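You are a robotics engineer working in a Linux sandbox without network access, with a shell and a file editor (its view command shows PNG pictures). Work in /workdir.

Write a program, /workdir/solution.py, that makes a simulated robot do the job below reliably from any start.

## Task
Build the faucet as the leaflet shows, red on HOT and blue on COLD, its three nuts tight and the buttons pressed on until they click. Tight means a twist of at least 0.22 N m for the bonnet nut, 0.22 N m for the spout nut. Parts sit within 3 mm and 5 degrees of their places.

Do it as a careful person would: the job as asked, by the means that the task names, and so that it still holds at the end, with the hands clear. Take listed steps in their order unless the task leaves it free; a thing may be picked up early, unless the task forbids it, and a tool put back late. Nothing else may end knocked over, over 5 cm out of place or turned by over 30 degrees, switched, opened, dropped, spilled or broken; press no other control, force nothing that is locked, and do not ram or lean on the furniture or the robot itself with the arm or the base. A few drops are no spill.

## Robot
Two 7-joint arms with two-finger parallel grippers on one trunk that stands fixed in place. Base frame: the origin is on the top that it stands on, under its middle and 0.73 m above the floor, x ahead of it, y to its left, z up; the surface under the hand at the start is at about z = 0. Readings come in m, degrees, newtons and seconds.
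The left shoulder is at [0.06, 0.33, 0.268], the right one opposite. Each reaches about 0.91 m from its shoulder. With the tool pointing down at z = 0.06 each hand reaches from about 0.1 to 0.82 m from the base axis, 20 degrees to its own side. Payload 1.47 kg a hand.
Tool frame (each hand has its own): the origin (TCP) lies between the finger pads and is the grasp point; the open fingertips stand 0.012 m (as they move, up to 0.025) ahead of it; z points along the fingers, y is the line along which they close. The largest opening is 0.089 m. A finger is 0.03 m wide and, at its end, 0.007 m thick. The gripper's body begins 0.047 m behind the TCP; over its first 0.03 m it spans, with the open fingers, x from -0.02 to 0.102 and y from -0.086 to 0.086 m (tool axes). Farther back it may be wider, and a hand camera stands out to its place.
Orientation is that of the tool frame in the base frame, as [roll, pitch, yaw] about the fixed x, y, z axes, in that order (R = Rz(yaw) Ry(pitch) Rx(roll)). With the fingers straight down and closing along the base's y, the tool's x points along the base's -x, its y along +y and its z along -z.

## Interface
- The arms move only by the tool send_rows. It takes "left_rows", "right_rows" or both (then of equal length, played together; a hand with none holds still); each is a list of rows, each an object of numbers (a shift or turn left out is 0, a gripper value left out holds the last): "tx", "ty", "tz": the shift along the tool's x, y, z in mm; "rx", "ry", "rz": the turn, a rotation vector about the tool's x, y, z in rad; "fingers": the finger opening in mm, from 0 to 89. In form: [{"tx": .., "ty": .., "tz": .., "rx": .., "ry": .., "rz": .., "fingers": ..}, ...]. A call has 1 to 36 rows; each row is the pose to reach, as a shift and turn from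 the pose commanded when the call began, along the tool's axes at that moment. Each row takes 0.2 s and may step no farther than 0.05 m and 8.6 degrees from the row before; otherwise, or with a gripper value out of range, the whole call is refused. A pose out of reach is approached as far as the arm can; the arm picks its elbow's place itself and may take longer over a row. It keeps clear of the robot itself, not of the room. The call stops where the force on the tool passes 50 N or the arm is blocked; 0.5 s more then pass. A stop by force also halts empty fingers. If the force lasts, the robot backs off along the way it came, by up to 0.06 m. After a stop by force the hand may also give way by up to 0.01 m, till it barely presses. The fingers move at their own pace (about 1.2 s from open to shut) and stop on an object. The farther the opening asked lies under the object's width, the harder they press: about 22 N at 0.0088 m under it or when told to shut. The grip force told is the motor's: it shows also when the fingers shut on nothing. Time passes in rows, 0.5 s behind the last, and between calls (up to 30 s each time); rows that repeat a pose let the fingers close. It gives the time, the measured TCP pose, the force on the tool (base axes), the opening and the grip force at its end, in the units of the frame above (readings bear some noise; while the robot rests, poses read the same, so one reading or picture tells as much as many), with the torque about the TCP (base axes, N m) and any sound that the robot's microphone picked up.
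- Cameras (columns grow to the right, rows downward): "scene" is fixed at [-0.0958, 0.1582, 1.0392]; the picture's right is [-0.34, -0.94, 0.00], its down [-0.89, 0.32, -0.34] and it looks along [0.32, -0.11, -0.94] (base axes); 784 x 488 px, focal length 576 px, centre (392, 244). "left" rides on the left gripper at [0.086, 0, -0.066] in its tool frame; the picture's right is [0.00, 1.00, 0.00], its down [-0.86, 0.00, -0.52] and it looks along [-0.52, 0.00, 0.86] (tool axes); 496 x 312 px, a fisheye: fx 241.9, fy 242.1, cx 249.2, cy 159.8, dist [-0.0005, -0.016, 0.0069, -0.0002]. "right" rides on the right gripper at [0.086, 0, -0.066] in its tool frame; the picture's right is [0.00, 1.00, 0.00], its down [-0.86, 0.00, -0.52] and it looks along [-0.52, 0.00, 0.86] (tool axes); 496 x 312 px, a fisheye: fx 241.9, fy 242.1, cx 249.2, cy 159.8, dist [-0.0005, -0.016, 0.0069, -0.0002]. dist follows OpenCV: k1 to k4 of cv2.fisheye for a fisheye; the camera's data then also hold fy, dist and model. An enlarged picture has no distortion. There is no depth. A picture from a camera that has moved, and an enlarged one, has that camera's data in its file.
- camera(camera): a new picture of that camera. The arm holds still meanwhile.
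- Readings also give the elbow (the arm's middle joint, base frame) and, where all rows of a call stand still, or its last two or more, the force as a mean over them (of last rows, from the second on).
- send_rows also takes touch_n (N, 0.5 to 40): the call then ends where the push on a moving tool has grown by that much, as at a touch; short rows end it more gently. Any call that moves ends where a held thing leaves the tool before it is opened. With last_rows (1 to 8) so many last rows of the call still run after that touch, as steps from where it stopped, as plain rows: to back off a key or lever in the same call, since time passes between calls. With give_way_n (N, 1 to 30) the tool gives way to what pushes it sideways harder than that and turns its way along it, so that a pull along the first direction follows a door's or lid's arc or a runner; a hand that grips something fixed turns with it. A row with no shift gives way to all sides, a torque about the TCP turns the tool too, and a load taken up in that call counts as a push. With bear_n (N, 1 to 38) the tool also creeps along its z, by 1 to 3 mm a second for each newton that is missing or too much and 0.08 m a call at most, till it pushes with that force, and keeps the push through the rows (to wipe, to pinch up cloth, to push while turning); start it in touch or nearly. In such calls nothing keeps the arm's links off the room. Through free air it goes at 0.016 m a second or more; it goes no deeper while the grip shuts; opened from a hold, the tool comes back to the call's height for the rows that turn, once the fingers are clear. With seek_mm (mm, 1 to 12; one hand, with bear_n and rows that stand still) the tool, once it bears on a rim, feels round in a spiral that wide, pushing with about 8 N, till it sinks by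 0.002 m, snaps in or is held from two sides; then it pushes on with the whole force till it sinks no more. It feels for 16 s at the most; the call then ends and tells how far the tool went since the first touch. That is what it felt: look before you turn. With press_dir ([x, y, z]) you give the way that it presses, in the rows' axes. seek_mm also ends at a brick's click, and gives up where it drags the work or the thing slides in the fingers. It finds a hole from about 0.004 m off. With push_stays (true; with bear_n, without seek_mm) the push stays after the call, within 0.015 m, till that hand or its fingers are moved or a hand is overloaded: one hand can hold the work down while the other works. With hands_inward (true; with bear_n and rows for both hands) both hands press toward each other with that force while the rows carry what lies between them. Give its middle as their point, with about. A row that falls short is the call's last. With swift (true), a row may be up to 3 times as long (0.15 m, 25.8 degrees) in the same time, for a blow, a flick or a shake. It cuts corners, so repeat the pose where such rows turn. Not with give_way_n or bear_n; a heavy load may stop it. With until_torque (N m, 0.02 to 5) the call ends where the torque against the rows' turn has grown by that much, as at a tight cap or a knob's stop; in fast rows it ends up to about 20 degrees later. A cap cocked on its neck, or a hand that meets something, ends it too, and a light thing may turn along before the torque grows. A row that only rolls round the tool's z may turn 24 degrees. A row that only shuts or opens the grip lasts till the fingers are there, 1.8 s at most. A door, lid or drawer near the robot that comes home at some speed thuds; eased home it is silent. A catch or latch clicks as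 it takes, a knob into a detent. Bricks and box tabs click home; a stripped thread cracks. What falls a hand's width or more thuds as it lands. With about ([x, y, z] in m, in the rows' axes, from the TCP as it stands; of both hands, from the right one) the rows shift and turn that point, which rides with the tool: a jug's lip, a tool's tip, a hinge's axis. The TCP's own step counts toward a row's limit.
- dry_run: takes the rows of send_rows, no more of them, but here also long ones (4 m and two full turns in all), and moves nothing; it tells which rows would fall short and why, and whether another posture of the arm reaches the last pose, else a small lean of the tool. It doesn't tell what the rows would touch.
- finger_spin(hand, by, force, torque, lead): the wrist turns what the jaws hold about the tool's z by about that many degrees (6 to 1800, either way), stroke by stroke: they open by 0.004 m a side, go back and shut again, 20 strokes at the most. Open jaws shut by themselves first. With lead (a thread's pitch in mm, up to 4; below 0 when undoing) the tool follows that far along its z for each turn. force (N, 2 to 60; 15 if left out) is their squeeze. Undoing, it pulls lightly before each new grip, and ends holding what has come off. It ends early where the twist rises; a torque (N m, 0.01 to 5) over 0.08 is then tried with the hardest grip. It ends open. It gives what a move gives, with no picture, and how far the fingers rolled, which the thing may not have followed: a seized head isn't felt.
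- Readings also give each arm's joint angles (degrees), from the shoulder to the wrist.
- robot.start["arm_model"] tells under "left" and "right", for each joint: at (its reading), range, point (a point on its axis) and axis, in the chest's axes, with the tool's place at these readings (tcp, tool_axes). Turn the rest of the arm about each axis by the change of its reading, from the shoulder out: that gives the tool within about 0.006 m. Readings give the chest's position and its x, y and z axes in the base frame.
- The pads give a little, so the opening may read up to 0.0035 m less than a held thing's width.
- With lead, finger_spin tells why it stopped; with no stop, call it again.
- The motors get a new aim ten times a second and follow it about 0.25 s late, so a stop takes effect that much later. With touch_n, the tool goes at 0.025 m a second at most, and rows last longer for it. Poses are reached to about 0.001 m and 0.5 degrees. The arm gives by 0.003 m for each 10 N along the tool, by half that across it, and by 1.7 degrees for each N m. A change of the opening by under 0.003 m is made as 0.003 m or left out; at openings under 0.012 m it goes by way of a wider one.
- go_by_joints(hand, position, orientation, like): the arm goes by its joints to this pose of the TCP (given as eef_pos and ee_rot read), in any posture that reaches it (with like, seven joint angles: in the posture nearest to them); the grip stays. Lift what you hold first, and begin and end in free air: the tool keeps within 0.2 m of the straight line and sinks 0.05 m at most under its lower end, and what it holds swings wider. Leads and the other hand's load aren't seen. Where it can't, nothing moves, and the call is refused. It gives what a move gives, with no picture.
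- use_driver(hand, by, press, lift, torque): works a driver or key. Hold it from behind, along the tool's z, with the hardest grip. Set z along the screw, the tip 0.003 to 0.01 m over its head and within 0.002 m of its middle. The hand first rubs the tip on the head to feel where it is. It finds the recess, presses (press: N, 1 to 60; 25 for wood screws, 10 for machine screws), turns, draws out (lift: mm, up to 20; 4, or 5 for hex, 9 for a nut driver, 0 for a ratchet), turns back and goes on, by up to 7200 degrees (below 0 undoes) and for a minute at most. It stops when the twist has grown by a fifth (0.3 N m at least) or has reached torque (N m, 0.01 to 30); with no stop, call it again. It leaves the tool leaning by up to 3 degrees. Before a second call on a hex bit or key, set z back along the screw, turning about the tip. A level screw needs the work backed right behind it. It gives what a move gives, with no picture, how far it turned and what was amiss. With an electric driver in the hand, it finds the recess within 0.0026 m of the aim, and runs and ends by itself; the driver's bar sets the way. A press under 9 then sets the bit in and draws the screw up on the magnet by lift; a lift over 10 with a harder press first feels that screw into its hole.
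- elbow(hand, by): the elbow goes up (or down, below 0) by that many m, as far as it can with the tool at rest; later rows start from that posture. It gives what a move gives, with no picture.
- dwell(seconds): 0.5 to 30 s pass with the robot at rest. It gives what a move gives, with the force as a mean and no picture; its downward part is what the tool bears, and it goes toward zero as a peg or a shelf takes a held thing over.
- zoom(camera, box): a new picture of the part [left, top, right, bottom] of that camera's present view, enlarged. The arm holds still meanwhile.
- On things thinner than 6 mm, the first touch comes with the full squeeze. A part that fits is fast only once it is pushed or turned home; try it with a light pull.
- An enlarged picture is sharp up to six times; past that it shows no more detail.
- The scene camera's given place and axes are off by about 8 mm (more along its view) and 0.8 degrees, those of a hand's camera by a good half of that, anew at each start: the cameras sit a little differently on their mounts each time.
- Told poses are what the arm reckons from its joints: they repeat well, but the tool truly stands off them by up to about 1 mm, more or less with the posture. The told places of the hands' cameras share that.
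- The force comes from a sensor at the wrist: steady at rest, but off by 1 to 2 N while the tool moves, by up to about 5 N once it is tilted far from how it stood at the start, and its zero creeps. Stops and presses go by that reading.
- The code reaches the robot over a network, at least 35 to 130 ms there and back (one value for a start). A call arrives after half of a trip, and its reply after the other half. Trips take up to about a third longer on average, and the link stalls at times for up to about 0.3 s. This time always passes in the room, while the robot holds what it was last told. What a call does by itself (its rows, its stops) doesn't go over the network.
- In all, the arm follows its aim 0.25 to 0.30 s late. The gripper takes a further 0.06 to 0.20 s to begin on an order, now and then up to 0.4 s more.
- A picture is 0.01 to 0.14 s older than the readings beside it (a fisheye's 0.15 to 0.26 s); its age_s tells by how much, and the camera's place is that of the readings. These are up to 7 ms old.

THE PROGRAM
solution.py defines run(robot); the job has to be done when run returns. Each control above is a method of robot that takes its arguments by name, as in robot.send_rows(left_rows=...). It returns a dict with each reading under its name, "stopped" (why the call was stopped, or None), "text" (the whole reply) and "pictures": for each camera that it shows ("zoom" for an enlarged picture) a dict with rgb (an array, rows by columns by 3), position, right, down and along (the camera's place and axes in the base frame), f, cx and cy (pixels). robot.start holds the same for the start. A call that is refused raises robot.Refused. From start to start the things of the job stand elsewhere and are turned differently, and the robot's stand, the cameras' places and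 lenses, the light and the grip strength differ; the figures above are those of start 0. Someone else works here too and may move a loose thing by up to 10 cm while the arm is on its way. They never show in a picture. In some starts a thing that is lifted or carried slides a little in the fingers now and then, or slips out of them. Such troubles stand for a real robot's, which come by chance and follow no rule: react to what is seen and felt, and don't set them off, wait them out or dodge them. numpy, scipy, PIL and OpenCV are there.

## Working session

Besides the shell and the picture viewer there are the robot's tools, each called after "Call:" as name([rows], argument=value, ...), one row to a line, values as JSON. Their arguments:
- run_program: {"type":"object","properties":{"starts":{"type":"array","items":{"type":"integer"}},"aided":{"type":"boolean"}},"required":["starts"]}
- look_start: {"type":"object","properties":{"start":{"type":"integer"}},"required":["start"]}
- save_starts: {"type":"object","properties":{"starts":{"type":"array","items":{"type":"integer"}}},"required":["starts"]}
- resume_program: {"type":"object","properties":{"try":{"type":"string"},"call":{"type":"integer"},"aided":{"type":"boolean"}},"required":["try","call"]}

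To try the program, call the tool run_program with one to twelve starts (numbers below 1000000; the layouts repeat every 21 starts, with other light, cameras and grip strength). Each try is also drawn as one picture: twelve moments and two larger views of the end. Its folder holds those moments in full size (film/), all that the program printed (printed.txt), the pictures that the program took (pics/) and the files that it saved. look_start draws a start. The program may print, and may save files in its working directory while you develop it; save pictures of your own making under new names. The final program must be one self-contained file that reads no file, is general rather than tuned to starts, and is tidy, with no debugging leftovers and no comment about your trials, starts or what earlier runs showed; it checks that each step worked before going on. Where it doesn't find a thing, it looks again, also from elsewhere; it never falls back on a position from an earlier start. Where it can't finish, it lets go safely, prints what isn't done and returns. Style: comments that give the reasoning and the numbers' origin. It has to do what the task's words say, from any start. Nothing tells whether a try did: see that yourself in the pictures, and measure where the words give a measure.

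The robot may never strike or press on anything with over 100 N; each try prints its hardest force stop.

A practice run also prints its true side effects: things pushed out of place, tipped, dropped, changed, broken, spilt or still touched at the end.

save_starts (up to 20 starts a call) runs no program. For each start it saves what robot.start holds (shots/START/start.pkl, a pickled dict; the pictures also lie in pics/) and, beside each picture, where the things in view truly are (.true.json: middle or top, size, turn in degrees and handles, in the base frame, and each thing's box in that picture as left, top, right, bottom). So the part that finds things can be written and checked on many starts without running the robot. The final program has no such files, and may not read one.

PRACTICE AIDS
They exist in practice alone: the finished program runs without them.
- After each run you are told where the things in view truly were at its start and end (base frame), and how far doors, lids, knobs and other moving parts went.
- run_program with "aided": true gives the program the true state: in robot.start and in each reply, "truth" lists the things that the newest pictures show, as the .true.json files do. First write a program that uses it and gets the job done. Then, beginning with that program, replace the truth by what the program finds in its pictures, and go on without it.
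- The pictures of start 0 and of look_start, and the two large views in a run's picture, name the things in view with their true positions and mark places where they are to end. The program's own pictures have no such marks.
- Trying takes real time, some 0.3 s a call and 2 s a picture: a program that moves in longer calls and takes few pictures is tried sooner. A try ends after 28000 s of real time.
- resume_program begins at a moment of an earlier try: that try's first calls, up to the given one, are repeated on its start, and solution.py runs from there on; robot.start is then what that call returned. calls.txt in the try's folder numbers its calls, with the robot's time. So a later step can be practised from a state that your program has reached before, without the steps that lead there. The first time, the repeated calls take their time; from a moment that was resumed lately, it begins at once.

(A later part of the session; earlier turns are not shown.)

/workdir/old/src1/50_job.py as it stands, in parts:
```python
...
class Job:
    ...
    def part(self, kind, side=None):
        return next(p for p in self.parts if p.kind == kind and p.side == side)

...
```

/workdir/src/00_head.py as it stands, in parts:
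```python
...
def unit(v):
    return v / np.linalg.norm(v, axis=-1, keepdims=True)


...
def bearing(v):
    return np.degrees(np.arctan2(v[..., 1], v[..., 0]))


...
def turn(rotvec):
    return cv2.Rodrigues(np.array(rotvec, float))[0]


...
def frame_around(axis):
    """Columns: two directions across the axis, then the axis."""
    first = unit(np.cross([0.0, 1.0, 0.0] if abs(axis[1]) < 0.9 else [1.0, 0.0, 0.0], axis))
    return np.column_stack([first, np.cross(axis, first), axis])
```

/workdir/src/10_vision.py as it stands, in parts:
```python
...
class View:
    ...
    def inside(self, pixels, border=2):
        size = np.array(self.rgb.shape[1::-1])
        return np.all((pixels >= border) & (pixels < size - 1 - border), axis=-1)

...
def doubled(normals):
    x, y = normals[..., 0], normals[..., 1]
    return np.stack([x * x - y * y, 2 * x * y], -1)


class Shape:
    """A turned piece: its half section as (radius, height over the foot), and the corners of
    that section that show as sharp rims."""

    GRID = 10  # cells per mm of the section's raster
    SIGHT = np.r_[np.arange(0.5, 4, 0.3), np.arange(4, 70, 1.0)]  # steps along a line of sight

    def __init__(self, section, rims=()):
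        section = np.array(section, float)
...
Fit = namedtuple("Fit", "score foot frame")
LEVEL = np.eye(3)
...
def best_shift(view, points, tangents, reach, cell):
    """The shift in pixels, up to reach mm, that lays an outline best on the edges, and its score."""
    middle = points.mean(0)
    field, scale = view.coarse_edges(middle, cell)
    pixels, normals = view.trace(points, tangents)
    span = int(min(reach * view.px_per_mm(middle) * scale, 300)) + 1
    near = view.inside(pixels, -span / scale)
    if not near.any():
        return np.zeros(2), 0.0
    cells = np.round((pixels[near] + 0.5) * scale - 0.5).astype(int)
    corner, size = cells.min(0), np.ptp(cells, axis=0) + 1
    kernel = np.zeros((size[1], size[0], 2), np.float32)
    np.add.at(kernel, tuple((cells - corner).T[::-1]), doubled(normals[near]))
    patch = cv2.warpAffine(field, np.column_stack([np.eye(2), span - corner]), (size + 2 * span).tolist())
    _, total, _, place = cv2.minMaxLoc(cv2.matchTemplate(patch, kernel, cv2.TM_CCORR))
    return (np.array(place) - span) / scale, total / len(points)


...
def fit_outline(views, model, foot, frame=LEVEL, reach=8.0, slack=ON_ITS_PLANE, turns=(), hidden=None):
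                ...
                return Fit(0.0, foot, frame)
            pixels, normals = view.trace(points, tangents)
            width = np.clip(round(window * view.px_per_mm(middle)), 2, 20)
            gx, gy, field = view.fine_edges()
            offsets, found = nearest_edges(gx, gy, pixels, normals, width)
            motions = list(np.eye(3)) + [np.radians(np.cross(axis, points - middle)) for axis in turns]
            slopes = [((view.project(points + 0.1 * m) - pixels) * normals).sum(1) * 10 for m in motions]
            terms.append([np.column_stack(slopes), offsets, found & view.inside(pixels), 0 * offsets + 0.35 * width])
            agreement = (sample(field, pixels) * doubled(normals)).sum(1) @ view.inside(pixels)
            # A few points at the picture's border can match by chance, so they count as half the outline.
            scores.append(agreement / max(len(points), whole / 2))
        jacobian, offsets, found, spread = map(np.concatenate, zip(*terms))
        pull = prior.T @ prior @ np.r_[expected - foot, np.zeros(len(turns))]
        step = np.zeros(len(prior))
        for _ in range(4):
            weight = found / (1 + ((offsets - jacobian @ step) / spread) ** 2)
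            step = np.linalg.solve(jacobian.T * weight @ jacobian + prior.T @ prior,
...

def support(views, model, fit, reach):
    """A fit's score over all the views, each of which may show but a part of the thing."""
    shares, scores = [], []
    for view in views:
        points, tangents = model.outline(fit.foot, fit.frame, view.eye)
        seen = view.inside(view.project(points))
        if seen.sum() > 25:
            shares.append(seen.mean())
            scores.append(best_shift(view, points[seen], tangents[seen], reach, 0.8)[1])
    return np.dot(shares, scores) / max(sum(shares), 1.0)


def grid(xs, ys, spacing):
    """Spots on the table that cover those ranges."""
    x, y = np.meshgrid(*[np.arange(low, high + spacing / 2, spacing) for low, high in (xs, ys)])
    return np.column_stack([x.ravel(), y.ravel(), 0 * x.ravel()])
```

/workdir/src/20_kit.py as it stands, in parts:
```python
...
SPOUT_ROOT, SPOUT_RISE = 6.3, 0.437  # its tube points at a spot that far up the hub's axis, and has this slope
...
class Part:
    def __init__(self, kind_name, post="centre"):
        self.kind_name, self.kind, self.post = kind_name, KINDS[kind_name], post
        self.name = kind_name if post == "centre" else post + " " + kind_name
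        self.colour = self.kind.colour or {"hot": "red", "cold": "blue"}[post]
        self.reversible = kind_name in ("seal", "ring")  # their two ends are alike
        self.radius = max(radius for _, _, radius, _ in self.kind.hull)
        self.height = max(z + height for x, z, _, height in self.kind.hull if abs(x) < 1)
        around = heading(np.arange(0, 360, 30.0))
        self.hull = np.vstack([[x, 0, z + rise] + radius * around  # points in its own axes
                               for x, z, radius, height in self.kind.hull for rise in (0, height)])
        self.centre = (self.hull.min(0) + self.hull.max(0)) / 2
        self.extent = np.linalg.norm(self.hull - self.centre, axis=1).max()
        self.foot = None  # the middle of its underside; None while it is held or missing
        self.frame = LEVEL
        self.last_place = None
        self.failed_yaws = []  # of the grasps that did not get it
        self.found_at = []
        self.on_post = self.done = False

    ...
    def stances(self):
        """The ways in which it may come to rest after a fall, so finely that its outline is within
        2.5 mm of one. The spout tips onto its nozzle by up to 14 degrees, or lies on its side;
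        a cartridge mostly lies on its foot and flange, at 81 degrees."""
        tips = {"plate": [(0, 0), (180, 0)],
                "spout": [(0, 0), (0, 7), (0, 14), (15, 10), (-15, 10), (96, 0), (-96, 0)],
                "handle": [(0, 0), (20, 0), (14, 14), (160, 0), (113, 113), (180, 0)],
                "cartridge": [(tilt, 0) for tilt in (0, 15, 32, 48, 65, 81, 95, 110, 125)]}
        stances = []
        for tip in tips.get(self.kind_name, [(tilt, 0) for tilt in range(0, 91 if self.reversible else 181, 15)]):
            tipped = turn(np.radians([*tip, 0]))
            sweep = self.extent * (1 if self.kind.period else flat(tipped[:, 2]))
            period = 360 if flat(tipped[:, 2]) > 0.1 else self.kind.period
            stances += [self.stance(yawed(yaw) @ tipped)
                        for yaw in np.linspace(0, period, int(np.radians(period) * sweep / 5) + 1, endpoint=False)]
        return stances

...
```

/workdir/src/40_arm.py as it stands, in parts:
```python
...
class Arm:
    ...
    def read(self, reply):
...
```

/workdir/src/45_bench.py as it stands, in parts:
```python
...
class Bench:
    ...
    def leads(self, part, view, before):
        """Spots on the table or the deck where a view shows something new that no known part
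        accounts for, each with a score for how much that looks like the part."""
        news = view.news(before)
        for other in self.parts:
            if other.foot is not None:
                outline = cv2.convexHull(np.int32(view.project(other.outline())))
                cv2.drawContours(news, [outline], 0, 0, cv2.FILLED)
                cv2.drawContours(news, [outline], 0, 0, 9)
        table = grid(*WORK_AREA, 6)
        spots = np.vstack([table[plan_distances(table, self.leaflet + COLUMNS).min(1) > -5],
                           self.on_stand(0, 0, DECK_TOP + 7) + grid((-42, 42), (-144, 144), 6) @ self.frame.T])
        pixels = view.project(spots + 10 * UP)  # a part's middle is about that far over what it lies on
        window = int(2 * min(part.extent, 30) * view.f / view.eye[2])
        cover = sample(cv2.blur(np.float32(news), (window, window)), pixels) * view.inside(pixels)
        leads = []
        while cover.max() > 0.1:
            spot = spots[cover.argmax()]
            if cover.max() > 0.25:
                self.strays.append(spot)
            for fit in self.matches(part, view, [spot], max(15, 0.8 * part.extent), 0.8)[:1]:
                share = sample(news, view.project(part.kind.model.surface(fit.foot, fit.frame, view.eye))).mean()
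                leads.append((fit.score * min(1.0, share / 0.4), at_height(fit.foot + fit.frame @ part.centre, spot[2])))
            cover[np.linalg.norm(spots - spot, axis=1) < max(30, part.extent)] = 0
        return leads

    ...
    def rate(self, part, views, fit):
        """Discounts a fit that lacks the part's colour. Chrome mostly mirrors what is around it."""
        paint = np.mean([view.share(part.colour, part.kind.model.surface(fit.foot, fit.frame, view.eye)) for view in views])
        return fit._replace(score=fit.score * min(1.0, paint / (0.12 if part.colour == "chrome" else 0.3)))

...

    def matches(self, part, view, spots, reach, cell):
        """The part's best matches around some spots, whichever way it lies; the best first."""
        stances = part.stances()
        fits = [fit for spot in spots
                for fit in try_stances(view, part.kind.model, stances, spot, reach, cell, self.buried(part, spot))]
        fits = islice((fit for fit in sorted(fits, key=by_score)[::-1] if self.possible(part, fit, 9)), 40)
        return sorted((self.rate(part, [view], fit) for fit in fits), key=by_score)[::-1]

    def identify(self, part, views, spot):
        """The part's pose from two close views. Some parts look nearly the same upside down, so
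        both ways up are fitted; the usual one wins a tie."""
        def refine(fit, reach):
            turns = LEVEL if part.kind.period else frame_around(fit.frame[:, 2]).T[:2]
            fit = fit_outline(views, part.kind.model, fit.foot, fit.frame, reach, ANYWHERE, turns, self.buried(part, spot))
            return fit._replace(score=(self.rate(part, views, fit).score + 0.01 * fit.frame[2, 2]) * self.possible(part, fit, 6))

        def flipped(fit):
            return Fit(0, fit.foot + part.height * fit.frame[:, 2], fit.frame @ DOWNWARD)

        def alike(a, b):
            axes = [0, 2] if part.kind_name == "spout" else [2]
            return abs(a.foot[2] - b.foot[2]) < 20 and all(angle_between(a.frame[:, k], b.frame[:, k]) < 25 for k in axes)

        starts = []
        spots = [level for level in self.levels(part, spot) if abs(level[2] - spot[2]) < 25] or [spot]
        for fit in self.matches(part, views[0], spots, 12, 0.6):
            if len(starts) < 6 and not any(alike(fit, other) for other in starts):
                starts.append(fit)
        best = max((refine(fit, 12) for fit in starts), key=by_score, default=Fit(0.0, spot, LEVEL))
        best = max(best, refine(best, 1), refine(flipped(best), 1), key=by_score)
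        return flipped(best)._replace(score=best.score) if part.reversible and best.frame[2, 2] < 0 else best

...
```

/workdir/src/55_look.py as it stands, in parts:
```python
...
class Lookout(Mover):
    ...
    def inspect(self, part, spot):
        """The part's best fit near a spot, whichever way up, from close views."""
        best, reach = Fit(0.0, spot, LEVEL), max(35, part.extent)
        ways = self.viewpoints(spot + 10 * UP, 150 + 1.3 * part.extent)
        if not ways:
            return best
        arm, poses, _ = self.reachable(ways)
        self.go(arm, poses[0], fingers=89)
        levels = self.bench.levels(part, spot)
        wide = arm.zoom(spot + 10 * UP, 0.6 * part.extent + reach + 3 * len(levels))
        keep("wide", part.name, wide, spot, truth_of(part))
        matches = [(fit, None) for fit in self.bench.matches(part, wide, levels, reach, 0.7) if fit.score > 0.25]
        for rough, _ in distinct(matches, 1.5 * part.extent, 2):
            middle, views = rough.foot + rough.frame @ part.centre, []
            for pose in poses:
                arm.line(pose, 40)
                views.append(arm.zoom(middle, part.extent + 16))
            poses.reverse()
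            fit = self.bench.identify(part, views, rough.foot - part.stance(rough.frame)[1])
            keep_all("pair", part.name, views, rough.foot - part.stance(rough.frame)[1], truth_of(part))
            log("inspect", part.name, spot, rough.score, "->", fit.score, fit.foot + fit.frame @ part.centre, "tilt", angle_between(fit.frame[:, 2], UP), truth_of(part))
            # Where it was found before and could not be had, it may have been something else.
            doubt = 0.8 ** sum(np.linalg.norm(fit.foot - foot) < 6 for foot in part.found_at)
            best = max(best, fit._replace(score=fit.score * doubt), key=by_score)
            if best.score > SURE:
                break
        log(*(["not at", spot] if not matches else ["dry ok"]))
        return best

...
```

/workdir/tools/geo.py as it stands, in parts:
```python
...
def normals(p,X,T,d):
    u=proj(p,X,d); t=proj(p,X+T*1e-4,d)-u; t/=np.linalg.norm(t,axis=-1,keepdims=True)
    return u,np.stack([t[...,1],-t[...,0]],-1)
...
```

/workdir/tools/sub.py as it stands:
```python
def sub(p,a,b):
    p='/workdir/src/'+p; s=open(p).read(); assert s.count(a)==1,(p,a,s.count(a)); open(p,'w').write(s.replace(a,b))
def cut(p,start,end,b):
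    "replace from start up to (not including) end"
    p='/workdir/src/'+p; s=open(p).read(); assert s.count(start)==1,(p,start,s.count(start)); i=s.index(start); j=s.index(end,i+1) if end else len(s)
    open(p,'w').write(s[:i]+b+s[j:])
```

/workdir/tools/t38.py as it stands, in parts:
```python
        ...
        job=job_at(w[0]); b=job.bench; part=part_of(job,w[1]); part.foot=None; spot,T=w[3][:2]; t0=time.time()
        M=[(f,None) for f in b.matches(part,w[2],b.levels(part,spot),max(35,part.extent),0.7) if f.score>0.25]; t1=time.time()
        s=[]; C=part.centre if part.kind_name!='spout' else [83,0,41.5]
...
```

View /workdir/v/a.png

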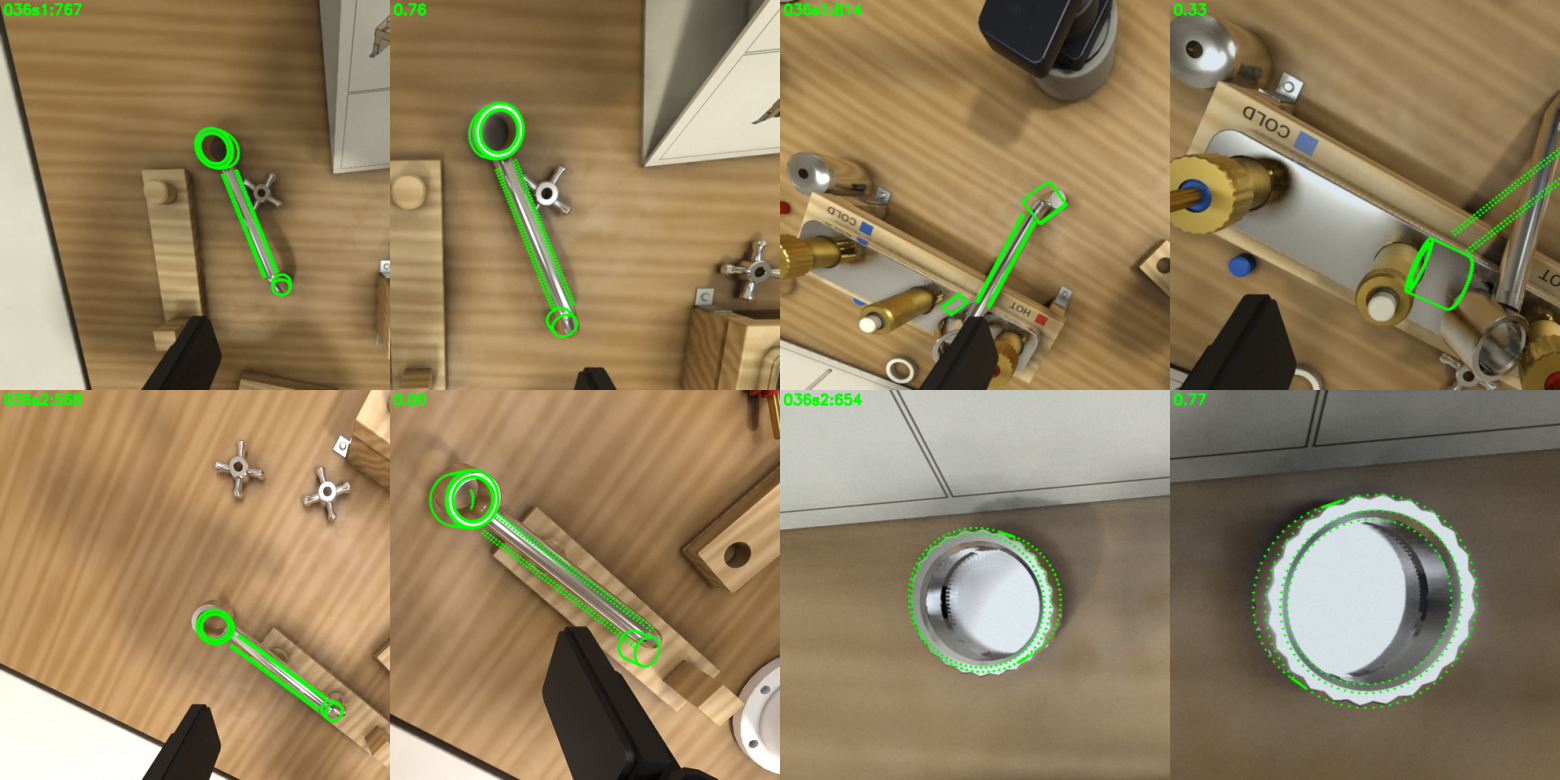

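```bash
cd /workdir && python3 - <<'E'
exec(open('/workdir/tools/sub.py').read())
sub('10_vision.py','''class Shape:''','''def votes(normals):
    """What each point of an outline counts, 1 on average. All directions count about alike, so that
    a few long lines in the background do not pass for a part."""
    sectors = np.int32(bearing(normals) // 30) % 6
    weights = 1 / np.maximum(np.bincount(sectors)[sectors], len(normals) / 6)
    return weights / weights.mean()


class Shape:''')
sub('10_vision.py','tuple((cells - corner).T[::-1]), doubled(normals[near]))','tuple((cells - corner).T[::-1]), (votes(normals)[:, None] * doubled(normals))[near])')
sub('10_vision.py','.sum(1) @ view.inside(pixels)','.sum(1) @ (votes(normals) * view.inside(pixels))')
sub('10_vision.py','def support(views, model, fit, reach):','def support(views, model, fit, reach, cell=0.8):')
sub('10_vision.py','tangents[seen], reach, 0.8)[1])','tangents[seen], reach, cell)[1])')
sub('10_vision.py','''def grid(xs''','''def climb(rate, fit, pivot, axes, step):
    """Turns a fit about a point and about axes of its own for as long as that rates better."""
    fit = fit._replace(score=rate(fit))
    point = fit.foot + fit.frame @ pivot
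    while step > 2:
        frames = [fit.frame @ turn(np.radians(angle) * axis) for axis in axes for angle in (-step, step)]
        best = max((Fit(rate(Fit(0, foot, frame)), foot, frame) for frame in frames for foot in [point - frame @ pivot]),
                   key=by_score)
        fit, step = (best, step) if best.score > fit.score + 0.003 else (fit, step / 2)
    return fit


def grid(xs''')
sub('20_kit.py','''        self.foot = None  # the middle''','''        self.cell = np.clip(self.extent / 45, 0.7, 1.5)  # of the edge field in which it is searched for
        self.foot = None  # the middle''')
sub('20_kit.py','(15, 10), (-15, 10), (96, 0), (-96, 0)]','(96, 0), (-96, 0), (45, 15), (-45, 15), (150, -20), (-150, -20)]')
sub('45_bench.py','def matches(self, part, view, spots, reach, cell):','def matches(self, part, view, spots, reach):')
sub('45_bench.py','stances, spot, reach, cell, self.buried','stances, spot, reach, part.cell, self.buried')
sub('45_bench.py','max(15, 0.8 * part.extent), 0.8)[:1]','max(15, 0.8 * part.extent))[:1]')
sub('55_look.py','levels, reach, 0.7) if','levels, reach) if')
sub('45_bench.py','''        for fit in self.matches(part, views[0], spots, 12, 0.6):''','''        for fit in self.matches(part, views[0], spots, 12 + part.extent / 5):''')
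sub('45_bench.py','''        best = max((refine(fit, 12) for fit in starts)''','''        axes = frame_around(unit(np.array([1.0, 0.0, SPOUT_RISE]))).T if part.kind.period else LEVEL[:2]
        starts = [climb(lambda fit: support(views, part.kind.model, fit, 14, part.cell), fit, part.centre, axes, 16) for fit in starts]
        best = max((refine(fit, 14) for fit in starts)''')
E
sed -i 's/max(35,part.extent),0.7)/max(35,part.extent))/' tools/t38.py
python3 tools/t38.py 036_start4 shroud > /tmp/a.txt & python3 tools/t38.py 036_start1,036_start2,036_start4 " spout,spout" 1 | grep -v "spout nut" > /tmp/b.txt; wait; cat /tmp/a.txt /tmp/b.txt
```

```text
036s4:792 cold shroud true 65 away t29 | 7s 8s r0.38 e105 > 0.13 e104 t45 ; r0.34 e116 > 0.14 e101 t61
036s4:818 cold shroud true 19 away t29 | 14s 8s r0.70 e93 > 0.35 e91 t89 ; r0.54 e82 > 0.21 e86 t90
036s4:830 cold shroud true 271 away t0 | 3s 3s r0.61 e296 > 0.27 e295 t13
036s4:854 cold shroud true 287 away t0 | 4s 6s r0.56 e298 > 0.00 e301 t108 ; r0.41 e301 > 0.43 e287 t101
036s4:862 cold shroud true 295 away t0 | 6s 7s r0.51 e290 > 0.00 e299 t114 ; r0.36 e293 > 0.15 e302 t30
036s4:878 cold shroud true 331 away t0 | 2s 6s r0.47 e315 > 0.24 e314 t81 ; r0.43 e308 > 0.31 e307 t101
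036s4:886 cold shroud true 317 away t0 | 6s 6s r0.48 e317 > 0.18 e298 t53 ; r0.40 e301 > 0.15 e301 t93
036s4:907 cold shroud true 66 away t29 | 7s 8s r0.37 e105 > 0.14 e113 t100 ; r0.33 e116 > 0.16 e102 t69
036s4:933 cold shroud true 19 away t29 | 14s 7s r0.69 e93 > 0.37 e84 t92 ; r0.55 e82 > 0.28 e73 t75
036s4:945 cold shroud true 270 away t0 | 4s 3s r0.55 e295 > 0.56 e289 t101
036s4:965 cold shroud true 275 away t0 | 4s 6s r0.56 e298 > 0.00 e303 t101 ; r0.46 e297 > 0.44 e291 t99
036s4:982 cold shroud true 291 away t0 | 2s 6s r0.51 e297 > 0.47 e299 t101 ; r0.50 e299 > 0.47 e299 t101
036s1:767 spout true 0 away t14 | 27s 19s r0.68 e1 > 0.73 e2 t17
036s1:814 spout true 47 away t147 | 9s 13s r0.50 e126 > 0.00 e141 t9
036s2:568 spout true 74 away t17 | 9s 13s r0.61 e23 > 0.70 e1 t17
036s4:638 spout true 191 away t96 | 25s 16s r0.41 e157 > 0.19 e166 t61 ; r0.36 e206 > 0.17 e171 t56
036s4:658 spout true 14 away t96 | 9s 15s r0.51 e9 > 0.00 e12 t94 ; r0.42 e18 > 0.00 e14 t94
```

```bash
cd /workdir && ls && wc -l src/*.py
```

```text
log.txt
old
pics
runs
shots
solution.py
src
start0
tools
v
    64 src/00_head.py
   390 src/10_vision.py
   171 src/20_kit.py
   121 src/30_room.py
   119 src/35_holds.py
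   249 src/40_arm.py
   272 src/45_bench.py
    69 src/50_move.py
   196 src/55_look.py
   276 src/60_handle.py
   224 src/70_job.py
    11 src/90_run.py
    86 src/dev.py
    30 src/dev_drop.py
     3 src/dev_run.py
    23 src/dev_survey.py
    22 src/dev_x.py
  2326 total
```

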